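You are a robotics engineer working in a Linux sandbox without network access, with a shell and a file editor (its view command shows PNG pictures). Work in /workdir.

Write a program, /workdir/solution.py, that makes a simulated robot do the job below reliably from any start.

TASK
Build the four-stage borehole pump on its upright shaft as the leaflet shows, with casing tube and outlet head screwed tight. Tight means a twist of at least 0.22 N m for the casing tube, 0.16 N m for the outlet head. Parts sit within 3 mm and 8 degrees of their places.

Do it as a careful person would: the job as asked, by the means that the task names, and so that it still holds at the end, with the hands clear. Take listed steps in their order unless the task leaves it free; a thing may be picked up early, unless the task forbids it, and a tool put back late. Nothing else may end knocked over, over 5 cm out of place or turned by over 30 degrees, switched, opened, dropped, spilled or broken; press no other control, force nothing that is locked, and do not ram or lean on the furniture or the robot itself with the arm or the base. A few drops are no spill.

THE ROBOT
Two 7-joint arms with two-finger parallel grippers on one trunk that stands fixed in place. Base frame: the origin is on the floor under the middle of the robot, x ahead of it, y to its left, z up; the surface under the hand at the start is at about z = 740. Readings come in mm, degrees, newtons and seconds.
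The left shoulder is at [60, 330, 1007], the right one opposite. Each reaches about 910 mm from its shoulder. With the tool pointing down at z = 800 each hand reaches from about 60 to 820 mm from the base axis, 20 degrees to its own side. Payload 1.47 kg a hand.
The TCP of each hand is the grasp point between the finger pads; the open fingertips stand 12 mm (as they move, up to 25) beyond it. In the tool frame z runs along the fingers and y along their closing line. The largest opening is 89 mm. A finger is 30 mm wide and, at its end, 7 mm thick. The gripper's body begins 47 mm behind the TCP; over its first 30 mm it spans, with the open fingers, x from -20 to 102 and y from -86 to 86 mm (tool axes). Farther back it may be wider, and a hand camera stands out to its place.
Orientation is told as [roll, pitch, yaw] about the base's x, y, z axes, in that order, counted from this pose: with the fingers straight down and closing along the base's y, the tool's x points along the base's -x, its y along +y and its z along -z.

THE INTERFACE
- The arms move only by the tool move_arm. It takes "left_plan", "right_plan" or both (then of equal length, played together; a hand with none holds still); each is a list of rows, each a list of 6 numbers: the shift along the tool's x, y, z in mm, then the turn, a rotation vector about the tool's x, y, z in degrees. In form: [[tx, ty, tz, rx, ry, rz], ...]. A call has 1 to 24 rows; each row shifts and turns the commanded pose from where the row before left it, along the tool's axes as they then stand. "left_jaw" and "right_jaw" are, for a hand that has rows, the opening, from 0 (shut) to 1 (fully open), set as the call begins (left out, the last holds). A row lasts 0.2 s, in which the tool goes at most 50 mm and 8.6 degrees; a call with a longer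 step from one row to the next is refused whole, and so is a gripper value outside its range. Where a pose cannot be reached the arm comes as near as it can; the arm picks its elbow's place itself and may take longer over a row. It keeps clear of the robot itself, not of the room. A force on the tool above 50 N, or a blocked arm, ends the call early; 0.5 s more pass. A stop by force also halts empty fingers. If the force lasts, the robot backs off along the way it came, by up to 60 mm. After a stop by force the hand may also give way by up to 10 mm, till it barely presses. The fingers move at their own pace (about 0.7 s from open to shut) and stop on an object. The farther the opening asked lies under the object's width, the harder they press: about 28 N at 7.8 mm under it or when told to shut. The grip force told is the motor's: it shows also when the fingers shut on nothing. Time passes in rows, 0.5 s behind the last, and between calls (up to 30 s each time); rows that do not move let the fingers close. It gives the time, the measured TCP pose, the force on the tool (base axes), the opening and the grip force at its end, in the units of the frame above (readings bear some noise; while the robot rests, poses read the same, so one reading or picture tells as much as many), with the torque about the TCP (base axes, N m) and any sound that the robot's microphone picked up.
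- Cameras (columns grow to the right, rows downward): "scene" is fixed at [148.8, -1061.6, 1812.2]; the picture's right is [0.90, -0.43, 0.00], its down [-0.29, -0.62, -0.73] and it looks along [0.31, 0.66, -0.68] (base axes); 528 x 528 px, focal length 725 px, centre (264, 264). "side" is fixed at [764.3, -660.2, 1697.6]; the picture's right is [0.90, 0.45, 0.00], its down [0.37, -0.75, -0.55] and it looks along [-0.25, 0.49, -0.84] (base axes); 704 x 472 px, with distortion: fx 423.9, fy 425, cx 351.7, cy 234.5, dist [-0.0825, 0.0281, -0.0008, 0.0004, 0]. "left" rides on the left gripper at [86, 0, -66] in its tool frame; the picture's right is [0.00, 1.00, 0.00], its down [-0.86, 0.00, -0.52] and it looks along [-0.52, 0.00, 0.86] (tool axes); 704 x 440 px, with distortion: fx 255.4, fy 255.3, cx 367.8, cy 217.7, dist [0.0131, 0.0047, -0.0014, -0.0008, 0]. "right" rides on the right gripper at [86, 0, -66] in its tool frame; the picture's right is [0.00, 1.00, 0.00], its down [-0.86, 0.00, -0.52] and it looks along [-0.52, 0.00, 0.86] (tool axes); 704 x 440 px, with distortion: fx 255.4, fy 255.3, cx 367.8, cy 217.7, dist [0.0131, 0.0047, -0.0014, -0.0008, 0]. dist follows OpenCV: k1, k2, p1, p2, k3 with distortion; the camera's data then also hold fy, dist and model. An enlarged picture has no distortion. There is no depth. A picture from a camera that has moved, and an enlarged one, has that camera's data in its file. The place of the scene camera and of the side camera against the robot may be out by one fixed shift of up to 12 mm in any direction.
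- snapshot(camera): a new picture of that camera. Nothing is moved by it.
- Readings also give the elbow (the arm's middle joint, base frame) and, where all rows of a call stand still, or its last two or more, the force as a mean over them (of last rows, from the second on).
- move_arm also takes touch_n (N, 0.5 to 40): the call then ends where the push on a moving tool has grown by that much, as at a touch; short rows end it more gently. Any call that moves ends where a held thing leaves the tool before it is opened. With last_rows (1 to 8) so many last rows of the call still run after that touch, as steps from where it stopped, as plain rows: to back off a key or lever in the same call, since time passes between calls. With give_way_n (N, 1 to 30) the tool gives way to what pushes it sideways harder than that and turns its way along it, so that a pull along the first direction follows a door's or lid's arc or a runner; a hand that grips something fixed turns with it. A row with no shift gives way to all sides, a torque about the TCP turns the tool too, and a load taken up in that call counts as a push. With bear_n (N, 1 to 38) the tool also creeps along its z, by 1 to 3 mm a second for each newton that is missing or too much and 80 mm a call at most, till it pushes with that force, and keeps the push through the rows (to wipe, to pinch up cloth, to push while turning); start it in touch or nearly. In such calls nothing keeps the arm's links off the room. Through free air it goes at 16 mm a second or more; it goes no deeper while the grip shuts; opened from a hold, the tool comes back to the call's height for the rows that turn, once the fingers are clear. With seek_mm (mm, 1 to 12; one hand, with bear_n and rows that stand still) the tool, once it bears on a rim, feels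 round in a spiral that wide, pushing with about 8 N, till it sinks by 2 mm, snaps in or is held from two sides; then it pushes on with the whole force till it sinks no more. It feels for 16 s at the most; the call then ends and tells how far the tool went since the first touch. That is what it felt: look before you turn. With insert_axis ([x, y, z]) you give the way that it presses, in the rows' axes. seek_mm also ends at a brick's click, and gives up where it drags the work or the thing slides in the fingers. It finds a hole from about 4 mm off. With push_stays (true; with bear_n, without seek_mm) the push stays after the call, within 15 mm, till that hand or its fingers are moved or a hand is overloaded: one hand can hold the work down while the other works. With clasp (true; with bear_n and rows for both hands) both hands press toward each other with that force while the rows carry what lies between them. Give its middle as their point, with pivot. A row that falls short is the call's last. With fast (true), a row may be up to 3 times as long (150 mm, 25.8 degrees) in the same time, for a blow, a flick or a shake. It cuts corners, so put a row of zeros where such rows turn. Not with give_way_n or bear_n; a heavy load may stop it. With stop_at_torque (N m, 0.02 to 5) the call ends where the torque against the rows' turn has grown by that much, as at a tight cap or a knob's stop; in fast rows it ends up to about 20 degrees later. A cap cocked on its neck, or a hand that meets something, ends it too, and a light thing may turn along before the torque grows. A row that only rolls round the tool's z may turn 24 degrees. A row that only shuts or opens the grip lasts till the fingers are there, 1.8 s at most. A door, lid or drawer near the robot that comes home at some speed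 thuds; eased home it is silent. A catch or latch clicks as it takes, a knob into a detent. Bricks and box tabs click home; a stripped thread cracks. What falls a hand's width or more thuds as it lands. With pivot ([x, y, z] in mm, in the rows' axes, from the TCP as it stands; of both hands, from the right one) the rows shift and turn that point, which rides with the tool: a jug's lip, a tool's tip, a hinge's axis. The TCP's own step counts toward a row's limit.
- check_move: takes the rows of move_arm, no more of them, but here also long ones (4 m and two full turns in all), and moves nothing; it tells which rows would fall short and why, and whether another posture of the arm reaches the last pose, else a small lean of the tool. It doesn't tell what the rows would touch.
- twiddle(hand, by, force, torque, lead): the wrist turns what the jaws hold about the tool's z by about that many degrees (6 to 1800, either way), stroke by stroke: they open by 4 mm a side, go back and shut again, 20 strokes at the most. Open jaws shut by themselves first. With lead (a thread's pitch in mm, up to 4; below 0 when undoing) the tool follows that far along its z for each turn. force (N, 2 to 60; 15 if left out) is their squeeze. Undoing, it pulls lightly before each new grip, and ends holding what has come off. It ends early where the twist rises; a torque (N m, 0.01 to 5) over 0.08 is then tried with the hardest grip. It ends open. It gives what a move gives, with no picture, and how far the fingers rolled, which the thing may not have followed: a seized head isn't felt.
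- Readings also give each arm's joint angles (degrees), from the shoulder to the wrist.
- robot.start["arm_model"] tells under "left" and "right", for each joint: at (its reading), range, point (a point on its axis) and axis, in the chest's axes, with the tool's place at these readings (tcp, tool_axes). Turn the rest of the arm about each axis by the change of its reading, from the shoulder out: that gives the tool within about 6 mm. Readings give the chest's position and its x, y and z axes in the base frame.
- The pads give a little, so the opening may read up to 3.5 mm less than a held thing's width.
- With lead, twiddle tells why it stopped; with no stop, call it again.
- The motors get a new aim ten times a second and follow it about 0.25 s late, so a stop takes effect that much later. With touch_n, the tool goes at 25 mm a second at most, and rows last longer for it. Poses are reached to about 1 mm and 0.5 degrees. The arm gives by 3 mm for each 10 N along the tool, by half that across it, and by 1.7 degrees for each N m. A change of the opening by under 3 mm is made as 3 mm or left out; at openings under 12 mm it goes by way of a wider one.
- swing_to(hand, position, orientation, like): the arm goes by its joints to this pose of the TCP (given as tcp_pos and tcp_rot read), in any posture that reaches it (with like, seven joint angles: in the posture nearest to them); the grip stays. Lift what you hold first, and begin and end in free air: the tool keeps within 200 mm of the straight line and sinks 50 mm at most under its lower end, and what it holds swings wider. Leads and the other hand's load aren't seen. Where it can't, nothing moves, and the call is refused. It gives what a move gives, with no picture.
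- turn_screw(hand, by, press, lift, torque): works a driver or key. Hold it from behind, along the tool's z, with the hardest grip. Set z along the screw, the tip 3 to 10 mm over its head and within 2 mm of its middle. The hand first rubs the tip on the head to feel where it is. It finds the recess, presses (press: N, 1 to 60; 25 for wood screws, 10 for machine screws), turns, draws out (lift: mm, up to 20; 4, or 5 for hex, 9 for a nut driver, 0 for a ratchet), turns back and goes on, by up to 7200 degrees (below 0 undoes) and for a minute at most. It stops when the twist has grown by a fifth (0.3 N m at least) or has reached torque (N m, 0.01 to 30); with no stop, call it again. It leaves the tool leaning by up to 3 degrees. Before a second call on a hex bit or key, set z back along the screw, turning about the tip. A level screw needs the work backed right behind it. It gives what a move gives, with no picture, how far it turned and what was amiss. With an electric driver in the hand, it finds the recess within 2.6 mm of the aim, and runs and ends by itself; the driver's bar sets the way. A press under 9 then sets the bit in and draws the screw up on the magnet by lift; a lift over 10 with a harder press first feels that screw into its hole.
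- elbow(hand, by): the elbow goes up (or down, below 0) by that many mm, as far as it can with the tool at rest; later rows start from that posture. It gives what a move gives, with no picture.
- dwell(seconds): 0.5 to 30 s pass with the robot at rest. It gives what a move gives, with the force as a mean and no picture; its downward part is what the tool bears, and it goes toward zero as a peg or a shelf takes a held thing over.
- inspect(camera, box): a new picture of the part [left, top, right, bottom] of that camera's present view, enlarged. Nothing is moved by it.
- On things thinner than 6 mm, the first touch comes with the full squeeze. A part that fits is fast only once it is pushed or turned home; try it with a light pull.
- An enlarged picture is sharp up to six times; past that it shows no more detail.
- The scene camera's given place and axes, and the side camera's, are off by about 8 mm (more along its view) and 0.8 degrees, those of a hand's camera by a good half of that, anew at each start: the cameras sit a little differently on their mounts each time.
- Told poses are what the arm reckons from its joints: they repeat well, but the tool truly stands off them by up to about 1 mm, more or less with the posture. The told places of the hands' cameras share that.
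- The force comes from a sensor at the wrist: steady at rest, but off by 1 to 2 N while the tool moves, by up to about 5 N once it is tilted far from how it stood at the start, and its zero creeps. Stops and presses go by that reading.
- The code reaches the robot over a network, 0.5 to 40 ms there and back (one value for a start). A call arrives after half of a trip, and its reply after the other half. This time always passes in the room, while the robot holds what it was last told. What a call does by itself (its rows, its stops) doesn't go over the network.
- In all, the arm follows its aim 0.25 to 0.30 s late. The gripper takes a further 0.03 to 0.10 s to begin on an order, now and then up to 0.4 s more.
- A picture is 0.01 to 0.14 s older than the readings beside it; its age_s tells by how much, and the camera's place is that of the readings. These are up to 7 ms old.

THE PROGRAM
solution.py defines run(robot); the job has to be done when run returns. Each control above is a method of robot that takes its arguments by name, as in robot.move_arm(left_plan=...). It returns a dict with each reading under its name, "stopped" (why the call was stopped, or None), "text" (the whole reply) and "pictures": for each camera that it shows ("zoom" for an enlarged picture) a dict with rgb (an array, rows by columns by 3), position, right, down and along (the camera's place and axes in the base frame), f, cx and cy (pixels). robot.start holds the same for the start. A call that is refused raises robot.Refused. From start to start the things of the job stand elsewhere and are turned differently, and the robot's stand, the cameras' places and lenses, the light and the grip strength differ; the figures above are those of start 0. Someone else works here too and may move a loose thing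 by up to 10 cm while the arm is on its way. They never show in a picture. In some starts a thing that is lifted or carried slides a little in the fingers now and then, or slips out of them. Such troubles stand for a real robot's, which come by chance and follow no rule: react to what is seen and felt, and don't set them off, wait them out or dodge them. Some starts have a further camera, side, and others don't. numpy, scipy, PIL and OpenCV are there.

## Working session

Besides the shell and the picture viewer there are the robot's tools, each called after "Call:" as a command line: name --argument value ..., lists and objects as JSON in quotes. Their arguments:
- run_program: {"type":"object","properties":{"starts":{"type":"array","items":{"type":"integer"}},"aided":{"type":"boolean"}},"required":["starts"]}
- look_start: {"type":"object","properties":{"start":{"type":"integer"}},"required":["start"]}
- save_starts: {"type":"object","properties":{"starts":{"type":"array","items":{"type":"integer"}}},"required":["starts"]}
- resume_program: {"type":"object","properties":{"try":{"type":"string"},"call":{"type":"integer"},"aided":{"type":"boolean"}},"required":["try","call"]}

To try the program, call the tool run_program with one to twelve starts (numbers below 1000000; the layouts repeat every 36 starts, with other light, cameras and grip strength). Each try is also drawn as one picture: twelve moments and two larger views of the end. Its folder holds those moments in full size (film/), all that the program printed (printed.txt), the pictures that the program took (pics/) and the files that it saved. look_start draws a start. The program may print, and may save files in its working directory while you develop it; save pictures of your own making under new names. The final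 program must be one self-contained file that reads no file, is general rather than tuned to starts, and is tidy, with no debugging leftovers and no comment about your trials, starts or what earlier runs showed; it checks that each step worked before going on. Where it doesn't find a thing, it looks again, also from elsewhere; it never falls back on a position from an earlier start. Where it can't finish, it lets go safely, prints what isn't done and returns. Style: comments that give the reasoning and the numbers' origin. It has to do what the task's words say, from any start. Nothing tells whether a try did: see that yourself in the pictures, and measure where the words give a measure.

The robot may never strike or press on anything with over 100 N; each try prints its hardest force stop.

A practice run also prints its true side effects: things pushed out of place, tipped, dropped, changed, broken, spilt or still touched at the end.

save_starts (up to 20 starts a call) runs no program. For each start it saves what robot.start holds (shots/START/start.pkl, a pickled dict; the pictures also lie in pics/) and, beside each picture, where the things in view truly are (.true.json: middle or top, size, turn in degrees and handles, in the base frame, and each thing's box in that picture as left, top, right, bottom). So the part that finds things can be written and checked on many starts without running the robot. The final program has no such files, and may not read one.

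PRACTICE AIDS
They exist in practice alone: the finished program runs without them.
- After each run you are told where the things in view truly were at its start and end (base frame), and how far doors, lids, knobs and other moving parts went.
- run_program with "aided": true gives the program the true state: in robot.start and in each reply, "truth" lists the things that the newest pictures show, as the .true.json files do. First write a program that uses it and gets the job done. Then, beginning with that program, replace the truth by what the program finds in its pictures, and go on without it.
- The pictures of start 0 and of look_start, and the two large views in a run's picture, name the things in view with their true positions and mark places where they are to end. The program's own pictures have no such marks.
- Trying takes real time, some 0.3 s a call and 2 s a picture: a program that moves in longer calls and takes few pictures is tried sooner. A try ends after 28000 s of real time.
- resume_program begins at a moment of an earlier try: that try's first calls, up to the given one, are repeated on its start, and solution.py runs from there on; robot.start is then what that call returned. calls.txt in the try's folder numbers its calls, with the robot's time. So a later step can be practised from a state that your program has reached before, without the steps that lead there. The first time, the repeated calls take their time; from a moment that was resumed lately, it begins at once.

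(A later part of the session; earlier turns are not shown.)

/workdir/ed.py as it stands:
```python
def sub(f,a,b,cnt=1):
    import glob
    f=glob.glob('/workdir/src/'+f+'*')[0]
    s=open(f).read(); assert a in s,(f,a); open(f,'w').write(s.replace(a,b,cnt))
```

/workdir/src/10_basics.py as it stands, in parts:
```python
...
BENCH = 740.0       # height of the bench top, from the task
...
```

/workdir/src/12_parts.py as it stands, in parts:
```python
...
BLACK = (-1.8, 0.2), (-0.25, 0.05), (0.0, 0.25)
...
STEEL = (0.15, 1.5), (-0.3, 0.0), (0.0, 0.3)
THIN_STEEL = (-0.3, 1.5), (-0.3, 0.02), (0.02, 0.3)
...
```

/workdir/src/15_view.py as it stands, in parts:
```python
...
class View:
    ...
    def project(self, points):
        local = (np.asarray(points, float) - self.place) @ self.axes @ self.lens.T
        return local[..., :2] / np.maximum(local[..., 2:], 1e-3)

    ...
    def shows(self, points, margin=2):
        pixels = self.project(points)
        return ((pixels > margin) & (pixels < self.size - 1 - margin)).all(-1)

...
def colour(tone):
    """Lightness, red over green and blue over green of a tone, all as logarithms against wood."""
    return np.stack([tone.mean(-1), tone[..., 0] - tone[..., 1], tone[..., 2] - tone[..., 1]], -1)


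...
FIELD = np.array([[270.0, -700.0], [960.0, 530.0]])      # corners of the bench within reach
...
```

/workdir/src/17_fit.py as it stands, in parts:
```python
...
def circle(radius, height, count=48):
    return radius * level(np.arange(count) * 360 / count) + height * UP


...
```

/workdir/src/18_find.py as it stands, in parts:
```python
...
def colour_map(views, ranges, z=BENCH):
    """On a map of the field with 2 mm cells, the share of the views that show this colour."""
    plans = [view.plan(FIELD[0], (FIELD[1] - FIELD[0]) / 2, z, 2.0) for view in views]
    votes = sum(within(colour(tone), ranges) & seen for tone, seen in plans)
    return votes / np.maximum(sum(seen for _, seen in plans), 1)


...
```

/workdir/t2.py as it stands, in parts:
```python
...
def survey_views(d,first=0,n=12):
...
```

```bash
cd /workdir; cat src/55_stack.py; cat dev.py; cat t6.py t2.py t4.py
```

```text
# ------------------------------------------------------------ building the pump

SEATED = 1.7            # heights by touch are good to 1.4 mm; a part that rides on a rim is 3 mm high
TRIES = 7               # of one step in a row
MOST_UNDONE = 8         # parts taken off again, in all
MOST_HANDLINGS = 8      # of one part on the bench, in one try

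# What shows the axis once the shaft's tip is covered.
GUIDES = {SPIDER: SLEEVE, SEAT: SPIDER, POPPET: SEAT, TUBE: SEAT, HEAD: TUBE}


class Builder:
    """Carries out the leaflet's steps."""

    def __init__(self, robot):
        self.robot = robot
        self.hands = [Hand(robot, "right"), Hand(robot, "left")]
        self.bench = Bench(self.hands)
        self.loose = False                    # whether the last part that went on has yet to be tightened
        self.unwanted = 0                     # so many of the last parts have to come off again
        self.undone = 0
        self.flats = 0.0                      # heading of one of the shaft's flats

    def left_to_do(self):
        """The steps from here to the end, as (words, method)."""
        stack = [kind for kind, _ in self.bench.stack]
        kept = len(stack) - self.unwanted
        steps = [(f"take off the {kind.name}", self.take_off) for kind in reversed(stack[kept:])]
        if self.loose and not self.unwanted:
            steps.append((f"tighten the {stack[-1].name}", self.tighten))
        for kind, _ in STEPS[kept:]:
            steps.append((f"fit the {kind.name}", self.fit))
            if kind in TIGHT:
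                steps.append((f"tighten the {kind.name}", self.tighten))
        return steps

    def build(self):
        """Do what is left to do, until all is done or a step has failed time and again."""
        failures = 0
        while self.left_to_do() and failures < TRIES and self.undone <= MOST_UNDONE:
            words, step = self.left_to_do()[0]
            if not failures: checkpoint(self, f"{len(self.bench.stack)}{words[0]}{words[1]}")  # dev
            try:
                if failures or self.bench.axis is None:
                    self.clear_hands()
                    self.bench.survey()
                step()
                failures, self.bench.tried = 0, []
            except (Setback, self.robot.Refused) as why:
                print(f"{words}: {why}")
                note("SETBACK", words, why)
                failures += 1

    def clear_hands(self):
        """Take the hands straight up out of whatever they are in, and set down what they hold."""
        for hand in self.hands:
            lowest = hand.bottom()[2] if hand.grip else hand.tcp[2] - 30
            if not hand.grip:
                hand.jaws(hand.opening + 10)
            hand.rise(hand.tcp[2] + BENCH + self.bench.top() + HEADROOM - lowest)
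            if hand.grip:
                set_down(self.bench, hand)

    # ---- adding a part

    def fit(self):
        """Put the next part on the pump."""
        bench = self.bench
        kind, height = STEPS[len(bench.stack)]
        if bench.missing()[kind]:
            # A part that left the fingers and is not on the bench may have gone down the shaft.
            hand, axis = self.come_over_pump(kind, height)
            excess = self.press(hand, kind, axis, height)
        else:
            hand = self.fetch(kind)
            axis = self.bring_over(hand, height)
            excess = self.lower(hand, axis, height)
            if kind is HEAD and excess < -THREAD_TRAVEL / 2:
                self.reject(1, "the head finds no thread, so the tube is upside down")
                self.clear_hands()
                return
            hand.jaws(hand.opening + 8)
            if abs(excess) > SEATED:
                excess = self.press(hand, kind, axis, height)
        hand.rise(hand.tcp[2] + bench.top() + HEADROOM - height - max(excess, 0))
        # A head that has found no thread is shown up by turning it.
        if excess < -SEATED - (THREAD_TRAVEL if kind is HEAD else 0):
            raise Setback("it is not in its place")
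        placed = excess < SEATED and self.shows_in_place(hand, kind, axis + height * UP)
        bench.stack.append((kind, height if placed else height + excess))
        self.loose = kind in TIGHT
        if not placed:
            self.reject(1, f"the {kind.name} has not gone home")

    def reject(self, count, why):
        print(why.capitalize())
        note("REJECT", count, why)
        self.unwanted = count

    def fetch(self, kind):
        """Pick up a part of this kind, ready to be fitted; returns the hand that holds it. One that
        is not upright is first turned, and one that is hard to get at is stood on a free spot."""
        bench, moved = self.bench, False
        for _ in range(MOST_HANDLINGS):
            things = [thing for thing in bench.things if thing.kind is kind]
            grasp = fitting = cheapest(grasp for thing in things if thing.upright() for grasp in upright_grasps(bench, thing))
            if fitting.cost > 15 and not moved:
                moving = cheapest(grasp for thing in things for grasp in moving_grasps(bench, thing))
                grasp = moving if moving.cost < fitting.cost - 8 else fitting
            if grasp.cost >= OUT_OF_REACH:
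                raise Setback("it cannot be reached")
            if not approach(bench, grasp):
                continue
            pick_up(bench, grasp)
            if grasp is fitting:
                return grasp.hand
            moved = grasp.thing.upright()
            if not set_down(bench, grasp.hand):
                bench.survey()
        raise Setback("it does not come to stand upright")

    def bring_over(self, hand, height):
        """Bring the held part onto the axis, just above the pump and with its bore turned to fit.
        Part and axis are measured from one pose, so that the arm's and the camera's errors cancel."""
        bench, grip = self.bench, hand.grip
        turns = np.arange(-150.0, 151, 10)
        if grip.kind is IMPELLER:
            turns = wrap(self.flats - bearing(hand.tool @ grip.flats), 60) + np.arange(-120, 121, 60)
        tools = turn(np.outer(turns, UP)) @ hand.aim[1]
        homes = bench.axis + height * UP - tools @ grip.foot
        # The camera looks past the front of the part, or down through the tube.
        back = 0 if grip.kind is TUBE else grip.kind.radius + 16
        lookouts = homes + (bench.top() + 15 - height) * UP - back * level(bearing(tools[:, :, 1]) + 90)
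        costs = hand.carrying_costs(bench.room(hand, pump=False), hand.joints, grip, [(lookouts, tools), (homes, tools)])
        best = np.argmin(costs + np.abs(turns) / 100)
        note("  carry", turns[best], costs[best])
        if costs[best] >= OUT_OF_REACH:
            raise Setback("it cannot be brought to the pump as it is held")
        hand.go(lookouts[best], tools[best], within=4)
        self.measure_load(hand)
        axis = self.find_axis(hand, grip.kind)
        if axis is None:
            raise Setback("the pump's axis does not show")
        tool = hand.aim[1]
        if grip.kind is IMPELLER:
            tool = turn(wrap(self.flats - bearing(hand.tool @ grip.flats), 60) * UP) @ tool
        tool = uprighted(tool, grip.axis)
        hand.go(axis + (bench.top() + 12) * UP - tool @ grip.foot, tool)
        return axis

    def measure_load(self, hand):
        """See where the part sits in the fingers."""
        grip, kind, expected = hand.grip, hand.grip.kind, hand.foot()
        view = hand.close_up(Thing(kind, expected).focus(), kind.radius + 10)
        outline = held_outline(kind, hand.tool[:, 1])
        # From above, height shows only as size: to about 1.5 mm, and not at all for small parts.
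        foot, score = fit([view], outline, expected, (4, 4, 9 if kind.radius > 10 else 0))
        note("  held", foot - expected, score)
        if abs(foot[2] - expected[2]) < 1.5:
            foot, score = fit([view], outline, at_height(foot, expected[2]), (1, 1, 0), 3)
        if score < 0.4:
            raise Setback("it does not sit right in the fingers")
        if kind is TUBE:
            # Its lower rim shows from inside, and tells whether it hangs straight.
            rim, score = fit([view], round_outline([(kind.rings[0][0], 0)]), foot, (4, 4, 0))
            note("  rim", rim - foot, score)
            if score > 0.5:
                grip.axis, foot = unit(foot + kind.height * UP - rim) @ hand.tool, rim
        grip.foot = (foot - hand.tcp) @ hand.tool
        if kind is IMPELLER:
            grip.flats = level(find_bore(view, foot, bearing(hand.tool @ grip.flats), 12)) @ hand.tool

    def find_axis(self, hand, kind):
        """The foot of the pump's axis as this hand's camera sees it, or None."""
        axis = self.bench.axis
        if kind in GUIDES:
            guide = Thing(GUIDES[kind], axis + dict(self.bench.stack)[GUIDES[kind]] * UP)
            view = hand.close_up(guide.focus(), guide.kind.radius + 8)
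            seen, score = fit([view], round_outline(guide.rings()[:2]), guide.foot, (3, 3, 0))
        else:
            view = hand.close_up(axis + SHAFT_TOP * UP, 15)
            start = *(axis + SHAFT_TOP * UP), 0
            (*seen, self.flats), score = fit([view], polygon_outline(6, TIP_APOTHEM), start, (3, 3, 0, 30))
        note("  axis", hand.name, at_height(seen, BENCH) - axis, self.flats, score)
        return at_height(seen, BENCH) if score > 0.5 else None

    def lower(self, hand, axis, height):
        """Take the held part down the axis till it touches. Returns how far above its own height
        that was; a little too high, it may be home all the same, having slid down in the fingers."""
        def excess():
            return hand.foot()[2] - BENCH - height
        for attempt in range(3):
            if attempt:
                hand.go(hand.tcp + at_height(axis - hand.foot(), 3))
            # A touch is only felt for sure when the move would go on by 10 mm.
            touched = hand.feel_down(excess() + 10)
            note("  down", touched, excess(), hand.foot() - axis)
            if not touched or abs(excess()) > SEATED:
                self.measure_load(hand)
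            if touched and excess() < SEATED:
                break
        note("PUT", hand.grip.kind.name, height, excess())
        if not touched or excess() > 12:
            raise Setback("it does not go home")
        return excess()

    def come_over_pump(self, kind, height):
        """Bring an empty hand over the axis, as if it had brought this part. Returns it and the axis."""
        bench = self.bench
        grasp = cheapest(upright_grasps(bench, Thing(kind, bench.axis + height * UP), pump=False))
        above = bench.axis + grasp.offset + (max(bench.top(), height + kind.height) + 2 * HEADROOM) * UP
        bench.record_try(grasp.hand, grasp.thing.foot + grasp.offset, grasp.tool)
        bench.call(grasp.hand, above, grasp.tool, grasp.hand.chain.solve(above, grasp.tool, grasp.joints)[0][0])
        axis = self.find_axis(grasp.hand, kind)
        return grasp.hand, bench.axis if axis is None else axis

    def press(self, hand, kind, axis, height):
        """Press on a part with the fingertips' lowest edges; returns how far above its height it is."""
        radius, face, _ = kind.bands[0]
        # The tips are 7 mm thick, and have to pass the shaft.
        opening = max(2 * radius - 7, 2 * SHAFT_RADIUS + 1.5)
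        edge = hand.aim[1] @ [-FINGER_HALF_WIDTH, 0, finger_reach(opening)]
        goal = axis + (height + face) * UP - edge
        hand.go(at_height(hand.aim[0], max(hand.aim[0][2], goal[2] + 15)), within=4)
        hand.go(at_height(goal, hand.aim[0][2]), opening=opening)
        hand.feel_down(hand.aim[0][2] - goal[2] + 12)
        excess = hand.tcp[2] - goal[2]
        note("  pressed", kind.name, hand.stopped is not None, excess)
        hand.go(hand.aim[0] + 4 * UP, within=4, opening=kind.width + 12)
        return excess

    def shows_in_place(self, hand, kind, home):
        hand.go(hand.aim[0] - 8 * level(bearing(hand.tool[:, 1]) + 90), within=4, opening=FULL_OPENING)
        view = hand.close_up(home + kind.height * UP, kind.radius + 12)
        foot, score = fit([view], round_outline(kind.rings), home, (3, 3, 4.5 if kind is HEAD else 0))
        note("  placed", foot - home, score)
        return score > 0.35 and np.linalg.norm((foot - home)[:2]) < 2.5

    # ---- screwing, and taking off

    def tighten(self):
        """Turn the tube or the head down till it holds more than the twist asked."""
        kind, height = self.bench.stack[-1]
        # A third more than asked allows for the sensor's error and for the thread's settling.
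        hand, turned = self.twiddle(1, TIGHT[kind] * 4 / 3)
        tight = "rose to the torque" in (hand.stopped or "")
        if hand.stopped and not tight:
            raise Setback("the turning was stopped")
        hand.jaws(FULL_OPENING)
        hand.rise(hand.tcp[2] + 60)
        if not tight:
            self.reject(2 if kind is HEAD else 1, f"the {kind.name} finds no thread")
        elif turned < 0.6 * 360 * THREAD_TRAVEL / THREAD_LEAD:
            self.reject(1, f"the {kind.name} jams on its thread")
        else:
            self.bench.stack[-1], self.loose = (kind, height - THREAD_TRAVEL), False

    def twiddle(self, sense, torque):
        """Turn the tube or the head from above until something ends that, or for twice as long as
        its thread can be. Returns the hand, and how far it has turned."""
        bench = self.bench
        kind, height = bench.stack[-1]
        # The pads then lie on the tube's wall below its thread, or on the head's flats.
        tcp = bench.axis + (height + kind.height - (12 if kind is TUBE else -8)) * UP
        tools = attitude(np.arange(-180.0, 180, 5), np.zeros(72))
        choices = []
        for hand in self.hands:
            joints, reached = hand.chain.solve(np.tile(tcp, (len(tools), 1)), tools)
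            # With the last joint at zero, the strokes can be long in both directions.
            costs = posture_cost(joints) + (joints[:, 6] / 20) ** 2 + OUT_OF_REACH * ~reached
            choices.append((costs.min(), hand, tools[costs.argmin()], joints[costs.argmin()]))
        _, hand, tool, joints = min(choices, key=lambda choice: choice[0])
        bench.call(hand, tcp + 60 * UP, tool, hand.chain.solve(tcp + 60 * UP, tool, joints)[0][0])
        if not hand.line(tcp, touch_n=TOUCH, opening=kind.width + 20):
            raise Setback("something is in the fingers' way")
        turned = 0
        for _ in range(3):
            reply = self.robot.twiddle(hand=hand.name, by=sense * 720, force=20, torque=torque, lead=sense * THREAD_LEAD)
            note_move("twiddle", hand, reply, reply["fingers rolled"])
            hand.read(reply)
            hand.aim = hand.tcp, hand.tool
            turned += abs(reply["fingers rolled"])
            if hand.stopped:
                break
        note("SCREWED", kind.name, turned, hand.stopped)
        return hand, turned

    def take_off(self):
        """Take the last part off the pump again, and set it down."""
        bench = self.bench
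        kind, height = bench.stack[-1]
        if kind in TIGHT:
            hand, _ = self.twiddle(-1, 3 * TIGHT[kind])
            height = dict(STEPS)[kind]
        else:
            hand, axis = self.come_over_pump(kind, height)
            tool = hand.aim[1]
            tcp = axis + (height + kind.low) * UP - tool @ [-FINGER_HALF_WIDTH, 0, finger_reach(kind.width)]
            hand.go(at_height(tcp, hand.aim[0][2]), opening=kind.width + 12)
            hand.line(tcp, touch_n=TOUCH)
        # From here on it counts as a loose part, wherever it may be.
        bench.stack.pop()
        self.unwanted, self.undone, self.loose = self.unwanted - 1, self.undone + 1, False
        upward, foot = UP @ hand.tool, (bench.axis + height * UP - hand.tcp) @ hand.tool
        # The tube's ends look alike, but only one takes the head: it goes back on the other way up.
        hand.take(Grip(kind, foot + kind.height * upward, -upward, upward) if kind is TUBE else Grip(kind, foot, upward))
        bench.lifted = [Thing(kind, bench.axis, hand.tool @ hand.grip.axis, sure=True)]
        # Slowly, so that nothing under it is dragged along.
        if not hand.line(hand.aim[0] + (bench.top() + 5 - height) * UP, touch_n=2 * TOUCH):
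            hand.jaws(hand.opening + 10)
            raise Setback("it does not come off")
        self.clear_hands()


def run(robot):
    robot = Counting(robot)  # dev
    builder = Builder(robot)
    finish(builder)


def finish(builder):
    robot = builder.robot
    builder.build()
    left = [words for words, _ in builder.left_to_do()]
    print("Not done: " + ", ".join(left) if left else "The pump is built; casing tube and outlet head are tight.")
    try:
        builder.clear_hands()
        for hand in builder.hands:
            builder.bench.park(hand)
    except (Setback, robot.Refused) as why:
        print("The hands could not be taken aside:", why)
import glob
for _f in sorted(glob.glob('/workdir/src/[1-8]*.py')): exec(compile(open(_f).read(),_f,'exec'))
import json,time,pickle,os
def pic(f):
    j=json.load(open(f[:-4]+'.json'));j['rgb']=cv2.imread(f)[...,::-1].copy();return j
def load(f,fix=np.zeros(6),wood=np.array([150.,125,105])):
    return View(pic(f),fix,wood)
class Fake:
    Refused=ValueError
    def __init__(s,n=0):
        s.start=pickle.load(open(f'/workdir/shots/{n}/start.pkl','rb'))
def truth(s):
    names={}
    for f in glob.glob(f'/workdir/shots/{s}/pics/*.true.json'):
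        for t in json.load(open(f))['things']:
            names[(t['name'],tuple(t['centre']))]=t
    return list(names.values())
np.set_printoptions(precision=2,suppress=True,linewidth=200)
def bench_of(s):
    f=Fake(s);B=Bench([Hand(f,'right'),Hand(f,'left')])
    T,B.axis,B.leaflet,B.fixtures=pickle.load(open(f'/workdir/map{s}.pkl','rb'))
    K={k.name:k for k in LOOSE_KINDS};B.things=[Thing(K[n],p,UP.copy() if h is None else level(h)) for n,p,h in T];return B
import re
def calib(d):
    o={}
    for l in open(d+'/log.txt'):
        if l.startswith('calibrated'):
            a=re.findall(r'\[.*?\]',l);o[l.split()[1]]=(np.array(eval(a[0])),np.array(eval(a[1])))
    return o
class Counting:
    """counts the calls, so that checkpoints know their number"""
    def __init__(s,robot,n=0): s.r=robot;s.n=n;s.start=robot.start;s.Refused=robot.Refused
    def __getattr__(s,k):
        f=getattr(s.r,k)
        def g(**a):
            o=f(**a);s.n+=1
            return o
        return g
import io
class _P(pickle.Pickler):
    def persistent_id(s,o):
        if isinstance(o,Counting): return ('robot',)
        if isinstance(o,Kind): return ('kind',o.name)
        if isinstance(o,type) and globals().get(o.__name__) is o and o.__module__ not in ('numpy',): return ('cls',o.__name__)
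def checkpoint(b,tag):
    r=b.hands[0].robot
    with open(f'ck_{tag}_{r.n}.pkl','wb') as f: _P(f).dump(freeze(b))
    note('CHECKPOINT',tag,r.n)
def freeze(b):
    B=dict(b.bench.__dict__);B.pop('hands');B['things']=[dict(t.__dict__) for t in B['things']];B['lifted']=[]
    return dict(hands=[{k:v for k,v in h.__dict__.items() if k not in('chain','camera','grip')} for h in b.hands],cams=[{k:(v if k!='rgb' else v.shape) for k,v in h.camera.items()} for h in b.hands],grips=[h.grip and h.grip.__dict__ for h in b.hands],chains=[h.chain.__dict__ for h in b.hands],bench=B,b={k:v for k,v in b.__dict__.items() if k not in('hands','bench')})
def restore(robot,path):
    path=sorted(glob.glob(path),key=lambda p:int(p[:-4].split('_')[-1]))[0]
    r=Counting(robot,int(path[:-4].split('_')[-1]))
    class U(pickle.Unpickler):
        def persistent_load(s,p):
            if p[0]=='robot': return r
            if p[0]=='kind': return next(k for k in globals().values() if isinstance(k,Kind) and k.name==p[1])
            return globals()[p[1]]
    d=U(open(path,'rb')).load()
    b=Builder.__new__(Builder);b.__dict__.update(d['b']);b.hands=[]
    for h,c,cam,g in zip(d['hands'],d['chains'],d['cams'],d['grips']):
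        H=Hand.__new__(Hand);H.__dict__.update(h);H.chain=Chain.__new__(Chain);H.chain.__dict__.update(c);b.hands.append(H)
        H.camera=dict(cam,rgb=np.zeros(cam['rgb'],np.uint8));H.grip=g and Grip(**g)
    if 'steps' in d['b']:
        n=len(STEPS)-len(b.__dict__.pop('steps'));b.loose=bool(b.loose);b.unwanted=b.undone=0
        d['bench'].pop('stack_top');d['bench']['stack']=list(STEPS[:n])
        if n>18 and not b.loose: d['bench']['stack'][18]=(TUBE,51.6-4.3)
        for t in d['bench']['things']:
            h=t.pop('heading');t['axis']=UP.copy() if h is None else level(h)
    b.bench=Bench(b.hands);b.bench.__dict__.update(d['bench']);b.bench.things=[Thing(**t) for t in d['bench']['things']]
    return b
def resumed(robot,path):
    b=restore(robot,path)
    st=robot.start
    if 'right_tcp_pos' not in st: st=robot.dwell(seconds=0.5)
    for h in b.hands: h.read(st);h.aim=h.tcp,h.tool
    return b

def which(robot):
    return min(range(20),key=lambda n:np.linalg.norm(np.array(Fake(n).start['right_tcp_pos'])-robot.start['right_tcp_pos']))
from t2 import *
from multiprocessing import Pool
cv2.setNumThreads(1)
def go(a):
    d,first=a
    V=survey_views(d,first)
    B=Bench([]);t0=time.time()
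    global LOG
    import io,dev;dev.LOG=io.StringIO()
    B.draw_map(V)
    o=f'== {d} {first} {time.time()-t0:.0f}s missing {[k.name for k in B.missing()]} min score {min(t.score for t in B.things if t.upright()):.2f}\n'
    for t in B.things:
        if not t.upright() and (first or t.score<.45) or t.foot[2]>741: o+=f'   {t.kind.name} {t.foot.round()} {"lies %.0f"%bearing(t.axis) if t.lies() else "inv" if t.axis[2]<0 else "up"} {t.score:.2f}\n' 
    for l in dev.LOG.getvalue().split('\n'):
        if 'ignored' in l or ('lying' in l and (first or 0)): o+=l[:200]+'\n'
    return o
J=[]
for d in sorted(glob.glob('runs/04[134]*')):
    L=open(d+'/log.txt').read()
    m=re.search(r'TOUR (\d+)',L)
    if m: J.append((d,int(m[1])))
    elif 'CHECKPOINT end' in L: J.append((d,int(re.search(r'CHECKPOINT end (\d+)',L)[1])-27))
if len(sys.argv)>1: J=[(d,0) for d in sorted(glob.glob('runs/031*')+glob.glob('runs/04[134]*')+glob.glob('runs/030*'))]
with Pool(4) as p:
    for o in p.imap(go,J): print(o,end='')
from dev import *
import sys
def survey_views(d,first=0,n=12):
    cal=calib(d)
    pics=sorted(glob.glob(d+'/pics/*zoom*.png'))
    calls=[l.split() for l in open(d+'/calls.txt')]
    insp=[int(c[0]) for c in calls if c[-1]=='inspect']
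    pics=pics[-len(insp):]
    hands={}
    for l in open(d+'/log.txt'):
        m=re.match(r'  (rows|swing|twiddle) (\w+) (\d+)',l)
        if m: hands[int(m[3])]=m[2]
    out=[]
    for p,c in zip(pics,insp):
        if c>first and len(out)<n:
            h=hands[max(k for k in hands if k<c)]
            out.append(View(pic(p),*cal[h]))
    return out
if __name__=='__main__':
    V=survey_views('runs/044_start12')
    m=colour_map(V,WHITE)
    print([len(p) for p in patches(m>.3,10,60)],[len(p) for p in patches(m>.3,10,20)][:3])
    cv2.imwrite('v/b.png',cv2.resize((m*255).astype(np.uint8).T[::-1,::-1],None,fx=1.5,fy=1.5))
    print([np.round(colour(v.tone[10:60,200:300]).mean((0,1)),2) for v in V])
    cv2.imwrite('v/a.png',np.vstack([np.hstack([cv2.resize(v.rgb[...,::-1],(300,210)) for v in V[i:i+4]]) for i in (0,4,8)]))
from t2 import *
import subprocess
def pics_of(d,rx):
    """(view, log line, hand) for pictures taken just before matching lines"""
    cal=calib(d);pics=sorted(p for p in glob.glob(d+'/pics/*zoom*.png'))
    calls=[l.split() for l in open(d+'/calls.txt')]
    insp=[int(c[0]) for c in calls if c[-1]=='inspect']
    n=0;out=[];last=None
    for l in open(d+'/log.txt'):
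        m=re.match(r'  (rows|swing|twiddle) \w+ (\d+)',l)
        if m: n=int(m[2])
        if l.startswith('  picture'): n+=1;last=l
        if re.search(rx,l) and n in insp:
            h=last.split()[1];f=pics[insp.index(n)-len(insp)]
            out.append((f,cal[h],l.strip(),np.array(eval(re.findall(r'\[.*?\]',last)[0])),float(last.split()[-1])))
    return out
K={k.name:k for k in LOOSE_KINDS}
if __name__=='__main__':
  for d in ('runs/044_start0','runs/044_start6','runs/044_start12'):
    P=pics_of(d,'^CLOSE')
    for name,grp in itertools.groupby(P,lambda p:' '.join(p[2].split()[1:3])):
        grp=list(grp);k=K[name];V=[View(pic(p[0]),*p[1]) for p in grp]
        foot,sc=fit(V,round_outline([(27,k.height-2.8),(22.4,k.height)]),at_height(grp[0][3],BENCH),(6,6,0))
        R,Z=np.meshgrid(np.arange(7,28.5,.1),np.arange(0,k.height+3,.25))
        pts=foot+R.ravel()[:,None,None]*level(np.arange(0,360,5.))+Z.ravel()[:,None,None]*UP
        on=foot+R.ravel()[:,None,None]*level(np.arange(0,360,5.)+1)+Z.ravel()[:,None,None]*UP
        S=np.mean([on_edges(v,pts,on,v.slopes,.75).mean(-1) for v in V],0).reshape(R.shape)
        pk=np.argwhere((S==maximum_filter(S,(17,7)))&(S>.1))
        print(d[-7:],name,len(V),round(sc,2),[(round(R[i,j],1),Z[i,j],round(S[i,j],2)) for i,j in sorted(map(tuple,pk),key=lambda p:-S[p])[:7]])
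```

```bash
cd /workdir; python - <<'E'
from ed import sub
sub('18','kind.radius // 3 + 4)','int(kind.radius / 3) + 4)')
E
sed -i 's/Pool(4)/Pool(2)/' t6.py; time python t6.py 2>&1 | tail -70; cat src_v1/18_find.py | sed -n '/def find_lying_tube/,$p'
```

```text
== runs/041_start0 352 22s missing ['bearing spider'] min score 0.72
   casing tube [ 551. -447.  740.] lies 56 0.46
  lying bearing spider 0
  lying casing tube 17 [550.72, -446.92, 55.55, 0.46] [550.88, -446.7, 55.38, 0.44] [550.44, -446.95, 55.35, 0.36] [852.47, -84.22, 90.73, 0.35] [852.43, -183.54, 89.81, 0.33]
== runs/041_start11 338 28s missing ['thrust spacer', 'bearing spider', 'outlet head'] min score 0.80
   stage cup [623. 454. 740.] inv 0.90
   bearing sleeve [574. 164. 740.] lies 76 0.68
   casing tube [441. -92. 740.] lies 119 0.55
  lying thrust spacer 0
  lying bearing sleeve 52 [574.25, 164.14, 75.68, 0.68] [410.66, -37.89, 25.4, 0.26] [555.18, -44.74, 2.21, 0.17] [480.3, 7.29, 5.88, 0.14] [561.15, -186.3, -2.65, 0.09]
  lying bearing spider 0
  lying casing tube 18 [441.36, -92.34, 119.09, 0.55] [873.55, -40.8, 86.38, 0.38] [910.41, 283.61, 21.13, 0.33] [398.22, -145.46, 118.43, 0.21] [272.83, -194.77, 91.5, 0.2]
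== runs/041_start5 305 20s missing [] min score 0.67
   valve seat [600. 468. 740.] inv 0.80
   casing tube [ 619. -351.  740.] lies 144 0.53
  lying casing tube 11 [618.96, -350.54, 144.44, 0.53] [618.94, -350.33, 144.44, 0.51] [618.91, -350.58, 144.53, 0.5] [853.27, 203.5, 90.28, 0.34] [249.26, -30.33, 89.91, 0.3]
== runs/043_start0 188 39s missing ['stage cup', 'bearing sleeve'] min score 0.74
   valve seat [600. 146. 740.] inv 0.76
   strainer ring [ 400. -340.  740.] lies 60 0.68
   thrust spacer [559. 236. 740.] lies 74 0.55
   stage diffuser [681.  81. 740.] lies 89 0.77
   casing tube [ 551. -447.  740.] lies 55 0.46
  lying strainer ring 74 [400.29, -339.69, 60.22, 0.68] [852.49, 166.39, 93.92, 0.31] [582.04, -400.49, 54.95, 0.27] [426.89, 528.19, 98.2, 0.21] [664.71, 327.36, -0.54, 0.13]
  lying thrust spacer 1 [558.99, 236.08, 73.91, 0.55]
  lying stage cup 61 [346.33, 114.97, 97.44, 0.25] [593.62, -388.61, 56.53, 0.25] [499.21, 149.41, 2.23, 0.14] [391.79, -646.78, 156.55, 0.13] [742.11, 362.1, -11.7, 0.13]
  lying stage diffuser 3 [680.53, 81.23, 89.14, 0.77] [701.9, -342.81, 64.27, 0.23] [646.23, -322.42, 31.61, 0.11]
  lying bearing sleeve 47 [598.83, -398.94, 72.75, 0.28] [359.96, 57.53, 178.49, 0.17] [340.0, 58.33, -0.3, 0.15] [681.51, 458.85, 0.0, 0.11] [579.91, 442.68, 3.33, 0.1]
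  lying casing tube 19 [551.05, -446.79, 55.26, 0.46] [550.92, -446.62, 55.47, 0.39] [647.45, 339.82, 106.95, 0.21] [384.95, 472.31, 89.98, 0.18] [402.05, -17.13, 102.1, 0.17]
== runs/043_start11 189 36s missing ['stage cup'] min score 0.78
   valve seat [594. 435. 740.] inv 0.82
   strainer ring [457. 160. 740.] lies 61 0.59
   thrust spacer [579. 215. 740.] lies 105 0.70
   stage diffuser [ 421. -278.  740.] lies 15 0.74
   bearing sleeve [ 621. -283.  740.] lies 120 0.72
   casing tube [441. -92. 740.] lies 119 0.57
  lying strainer ring 71 [457.03, 160.2, 61.29, 0.59] [698.91, 418.37, 107.85, 0.19] [604.81, -413.85, -25.74, 0.18] [684.43, -83.1, 2.79, 0.14] [688.78, 141.8, 12.04, 0.13]
  lying thrust spacer 2 [579.17, 215.49, 105.33, 0.7] [579.16, 215.53, 105.38, 0.7]
  lying stage cup 95 [465.57, 149.41, 67.86, 0.26] [532.84, 32.38, 0.68, 0.21] [542.07, 515.46, -12.69, 0.19] [274.97, 197.21, 3.14, 0.15] [637.98, 427.08, -9.81, 0.13]
  lying stage diffuser 3 [421.46, -277.84, 15.12, 0.74] [761.88, -194.6, 112.02, 0.29] [571.44, -116.42, 131.15, 0.27]
  lying bearing sleeve 37 [621.12, -282.65, 120.2, 0.72] [410.69, -37.4, 23.14, 0.22] [505.13, -53.45, -1.62, 0.14] [564.95, -39.21, -0.88, 0.13] [505.95, -18.12, 0.2, 0.12]
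  lying casing tube 16 [441.38, -92.23, 119.09, 0.57] [872.92, -41.11, 86.1, 0.35] [879.82, 44.43, 84.51, 0.32] [909.85, 283.43, 21.5, 0.32] [594.49, 80.17, 115.32, 0.24]
== runs/043_start5 190 30s missing ['stage cup'] min score 0.59
   valve seat [625. 364. 740.] inv 0.79
   stage diffuser [ 463. -278.  740.] lies 90 0.82
   bearing sleeve [ 541. -217.  740.] lies 74 0.69
   casing tube [ 619. -350.  740.] lies 144 0.56
  lying stage cup 98 [822.89, -258.16, 3.41, 0.2] [608.07, -300.1, 62.12, 0.19] [702.14, -90.33, 3.67, 0.12] [466.69, -192.31, -5.9, 0.12] [433.88, -255.11, -8.64, 0.12]
  lying stage diffuser 4 [462.89, -278.06, 89.77, 0.82] [462.91, -278.05, 89.54, 0.82] [670.67, -77.96, 130.09, 0.22] [453.14, -111.78, 12.64, 0.15]
  lying bearing sleeve 47 [541.43, -216.97, 73.82, 0.69] [565.31, -315.3, 142.25, 0.25] [377.14, 36.17, -0.98, 0.18] [373.08, -70.25, -0.39, 0.15] [271.2, -218.42, 90.0, 0.13]
  lying casing tube 15 [618.83, -350.29, 144.46, 0.56] [618.95, -350.36, 144.44, 0.54] [618.77, -350.27, 144.44, 0.52] [618.9, -350.47, 144.37, 0.52] [852.89, 203.65, 90.09, 0.34]
== runs/044_start0 146 17s missing [] min score 0.76
   stage cup [400. 298. 740.] inv 0.83
   casing tube [ 551. -447.  740.] lies 55 0.45
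  lying casing tube 19 [550.72, -446.76, 55.26, 0.45] [550.73, -446.77, 55.35, 0.45] [848.25, 106.65, 90.0, 0.37] [550.73, -446.45, 55.35, 0.35] [409.44, -16.72, 97.04, 0.22]
== runs/044_start12 122 18s missing [] min score 0.77
   stage cup [658. 320. 740.] inv 0.88
   bearing spider [ 520. -361.  740.] inv 0.77
   casing tube [ 710. -342.  740.] lies 137 0.66
  ignored stage cup [921.0, -85.7, 740.0] 0.55
  lying casing tube 16 [710.17, -341.83, 136.95, 0.66] [710.16, -341.81, 136.95, 0.66] [710.23, -341.92, 137.04, 0.59] [897.95, -72.47, 90.09, 0.28] [898.17, 44.06, 90.0, 0.25]
== runs/044_start6 150 16s missing [] min score 0.75
   stage cup [682. 399. 740.] inv 0.87
   valve seat [402. 339. 740.] inv 0.85
   casing tube [ 469. -468.  740.] lies 106 0.58
  lying casing tube 8 [469.08, -467.67, 106.48, 0.58] [466.65, -468.0, 106.67, 0.53] [848.65, 128.73, 90.35, 0.4] [848.52, -61.93, 89.06, 0.36] [459.37, -442.61, 106.57, 0.29]
def find_lying_tube(views, room):
    """The tube on its side, or None. Its bright streak says about where; its edges say the rest.
    `room` holds the other things, which may be as bright."""
    middle_height = BENCH + TUBE.radius
    found = []
    for view in views:
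        for points in patches(colour_map([view], STEEL, middle_height + 20) > 0.5, 6, 10)[:5]:
            middle = at_height(points.mean(0), middle_height)
            if 120 < len(points) < 2500 and room.gaps(at_height(middle, BENCH + 1), 0) > 15:
                direction = np.linalg.eigh(np.cov(points.T))[1][:, 1]
                found.append((len(points), middle, bearing(direction)))
    tubes = []
    for _, middle, heading in sorted(found, key=lambda streak: -streak[0])[:4]:
        showing = [view for view in views if view.shows(middle, 30)]
        if showing:
            rough, _ = fit(showing, lying_tube_outline, (*middle[:2], heading), (30, 30, 15), 1)
            tubes.append(fit_lying_tube(showing, rough, 10))
    return max((tube for tube in tubes if tube.score > 0.3), key=lambda tube: tube.score, default=None)


def fit_lying_tube(views, guess, reach):
    (x, y, heading), score = fit(views, lying_tube_outline, guess, (reach, reach, reach * 0.6))
    return Thing(TUBE, np.array([x, y, BENCH]), score, heading)
real	1m55.007s
user	3m41.821s
sys	0m5.276s
```

```bash
cd /workdir; for d in 043_start0 043_start11 043_start5; do grep -n -E "SET DOWN|TOUR|CLOSE|stood" runs/$d/log.txt | grep -E "cup|TOUR" | cut -c1-150; done; grep -n -E "DROP|drop|spider|head|spacer" runs/041_start0/log.txt runs/041_start11/log.txt | cut -c1-160 | head -30; ls runs/041_start0 | head -30
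```

```text
51:SET DOWN stage cup 20.45 [420.0, 280.0, 740.0] 177.0 [-0.68, 0.69, 0.26]
136:SET DOWN stage cup 2.04 [660.0, 280.0, 740.0] 177.0 [-0.26, 0.97, 0.0]
279:TOUR 188
352:SET DOWN stage cup 4.58 [660.0, 260.0, 740.0] 90.0 [-0.0, 0.0, 1.0]
50:SET DOWN stage cup 20.3 [660.0, 260.0, 740.0] 177.0 [-0.0, 0.97, 0.26]
138:SET DOWN stage cup 1.99 [700.0, 400.0, 740.0] 90.0 [-0.26, 0.97, -0.0]
276:TOUR 189
344:SET DOWN stage cup 10.38 [420.0, 460.0, 740.0] 90.0 [-0.0, -0.0, 1.0]
50:SET DOWN stage cup 20.87 [520.0, 460.0, 740.0] 90.0 [-0.48, 0.84, 0.26]
146:SET DOWN stage cup 2.28 [500.0, 360.0, 740.0] 177.0 [0.26, 0.96, -0.0]
276:TOUR 190
360:SET DOWN stage cup 12.64 [480.0, 360.0, 740.0] 90.0 [-0.0, -0.0, 1.0]
runs/041_start0/log.txt:26:    thrust spacer [765.73, 145.18, 740.0] 0.91 None
runs/041_start0/log.txt:32:    bearing spider [718.62, 349.34, 740.0] 0.84 None
runs/041_start0/log.txt:33:    outlet head [594.77, -309.29, 740.0] 0.84 None
runs/041_start0/log.txt:39:TAKE valve seat [719.89, 43.0, 740.0] right heading -22.5 lean 44.0 70 0.48
runs/041_start0/log.txt:67:TAKE strainer ring [465.5, -5.56, 740.0] left heading -60.0 lean 50.0 75 1.54
runs/041_start0/log.txt:85:DROP strainer ring 0 62 [400.0, -340.0, 740.0] ([340.0, -353.0, 753.0], 0, -54.0)
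runs/041_start0/log.txt:86:TAKE stage diffuser [787.0, -404.69, 740.0] right heading -60.0 lean 44.0 70 0.6
runs/041_start0/log.txt:104:DROP stage diffuser 10 77 [400.0, -460.0, 740.0] ([429.0, -439.0, 746.0], 0, -4.0)
runs/041_start0/log.txt:105:TAKE stage diffuser [769.76, -204.0, 740.0] right heading -45.0 lean 44.0 70 0.65
runs/041_start0/log.txt:132:TAKE stage diffuser [554.5, -163.5, 740.0] left heading 22.5 lean 44.0 70 0.88
runs/041_start0/log.txt:150:DROP stage diffuser 0 112 [540.0, 260.0, 740.0] ([501.0, 307.0, 746.0], 0, -33.0)
runs/041_start0/log.txt:151:TAKE bearing sleeve [457.5, 83.3, 740.0] right heading 22.5 lean 50.0 32 1.53
runs/041_start0/log.txt:169:DROP bearing sleeve 0 127 [580.0, 80.0, 740.0] ([502.0, 220.0, 745.0], 0, -88.0)
runs/041_start0/log.txt:170:TAKE stage diffuser [411.0, -96.89, 740.0] left heading -30.0 lean 50.0 70 1.65
runs/041_start0/log.txt:188:DROP stage diffuser 0 142 [400.0, -100.0, 740.0] ([332.0, -113.0, 746.0], 0, 156.0)
runs/041_start0/log.txt:189:TAKE thrust spacer [765.73, 145.18, 740.0] left heading -67.5 lean 44.0 32.5 0.67
runs/041_start0/log.txt:206:DROP thrust spacer 10 156 [580.0, 80.0, 740.0] ([620.0, 72.0, 746.0], 180, 19.0)
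runs/041_start0/log.txt:207:TAKE stage impeller [682.5, -193.01, 740.0] left heading 0.0 lean 44.0 32.5 0.57
runs/041_start0/log.txt:235:TAKE stage impeller [500.5, -272.0, 740.0] left heading 255.0 lean 44.0 32.5 0.54
runs/041_start0/log.txt:263:TAKE stage impeller [367.0, -233.11, 740.0] left heading 0.0 lean 44.0 32.5 1.12
runs/041_start0/log.txt:292:TAKE stage impeller [659.93, -32.78, 740.0] left heading -90.0 lean 44.0 32.5 0.77
runs/041_start0/log.txt:313:DROP stage impeller 25 234 [520.0, -220.0, 740.0] ([495.0, -259.0, 750.0], 0, 43.0)
runs/041_start0/log.txt:314:TAKE poppet [467.0, 177.43, 740.0] right heading -7.5 lean 44.0 28 1.05
runs/041_start0/log.txt:342:TAKE bearing spider [718.62, 349.34, 740.0] left heading -60.0 lean 44.0 70 1.01
runs/041_start0/log.txt:359:DROP bearing spider 25 270 [560.0, 460.0, 740.0] ([588.0, 549.0, 749.0], 0, 146.0)
runs/041_start0/log.txt:360:TAKE outlet head [594.77, -309.29, 740.0] right heading -75.0 lean 44.0 58 1.94
runs/041_start0/log.txt:378:DROP outlet head 0 285 [620.0, -300.0, 740.0] None
runs/041_start0/log.txt:379:TAKE stage cup [674.16, -111.5, 740.0] right heading 75.0 lean 50.0 70 2.38
runs/041_start0/log.txt:400:DROP stage cup 25 302 [700.0, -180.0, 740.0] ([717.0, -276.0, 748.0], 0, 93.0)
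runs/041_start0/log.txt:401:TAKE stage cup [338.5, 137.93, 740.0] right heading 37.5 lean 50.0 70 1.48
calls.txt
ck_end_379.pkl
film
film.png
log.txt
pics
printed.txt
solution.py
```

```bash
cd /workdir; cat > t7.py <<'E'
from t2 import *
out=[]
for d,first,p in (('runs/043_start0',188,(660,280)),('runs/043_start11',189,(700,400)),('runs/043_start5',190,(500,360))):
    V=survey_views(d,first);row=[]
    for v in V:
        c=np.array([*p,767.])
        if v.shows(c,40):
            u,w=v.project(c).astype(int);im=v.rgb[max(w-60,0):w+60,max(u-60,0):u+60,::-1]
            row.append(cv2.resize(im,(240,240)));print(d,np.round(colour(v.tone[w-2:w+3,u-2:u+3]).mean((0,1)),2))
    row=(row+[np.zeros((240,240,3),np.uint8)]*5)[:5];out.append(np.hstack(row))
cv2.imwrite('v/a.png',np.vstack(out))
E
python t7.py
```

```text
runs/043_start0 [-0.59 -0.04  0.07]
runs/043_start0 [-0.31 -0.08  0.12]
runs/043_start0 [-0.35 -0.09  0.11]
runs/043_start0 [-0.32 -0.09  0.11]
runs/043_start11 [-0.23 -0.11  0.12]
runs/043_start11 [-0.28 -0.11  0.13]
runs/043_start11 [-0.1  -0.06  0.06]
runs/043_start5 [-0.45 -0.1   0.11]
runs/043_start5 [-0.7  -0.08  0.11]
runs/043_start5 [-0.42 -0.07  0.08]
runs/043_start5 [-1.16 -0.05  0.06]
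```

View /workdir/v/a.png

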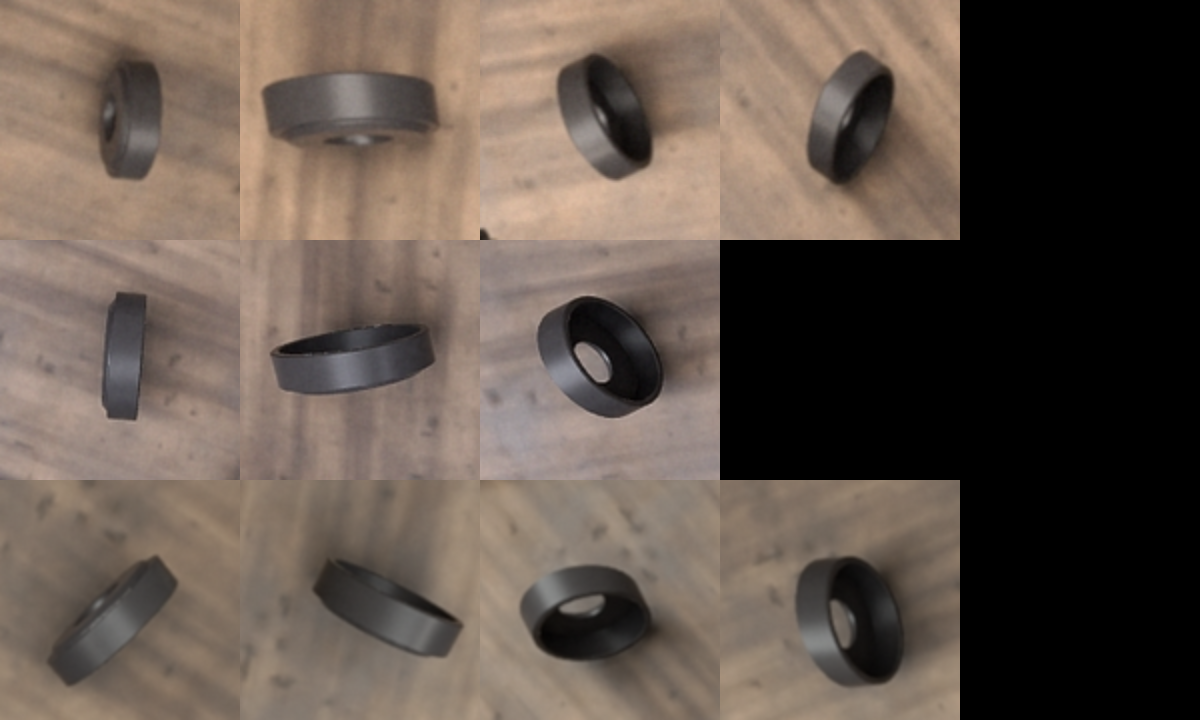

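```bash
cd /workdir; cat > t7.py <<'E'
from t2 import *
out=[]
for d,first,p in (('runs/043_start0',188,(660,280)),('runs/043_start11',189,(700,400)),('runs/043_start5',190,(500,360))):
    V=survey_views(d,first);row=[]
    for sh,r in ((BLACK,27),(((-1.8,-0.1),(-0.25,0.0),(0.04,0.25)),27),(STEEL,30),(THIN_STEEL,30)):
        m=colour_map(V,sh,BENCH+1.3*r)
        im=cv2.cvtColor((m*255).astype(np.uint8),cv2.COLOR_GRAY2BGR)
        cv2.circle(im,tuple(((np.array(p)-FIELD[0])/2).astype(int).tolist()),25,(0,0,255),1)
        row.append(im.transpose(1,0,2)[::-1,::-1])
    out.append(np.hstack(row[:3]))
cv2.imwrite('v/a.png',np.vstack(out))
E
python t7.py
```

```text
(no output)
```

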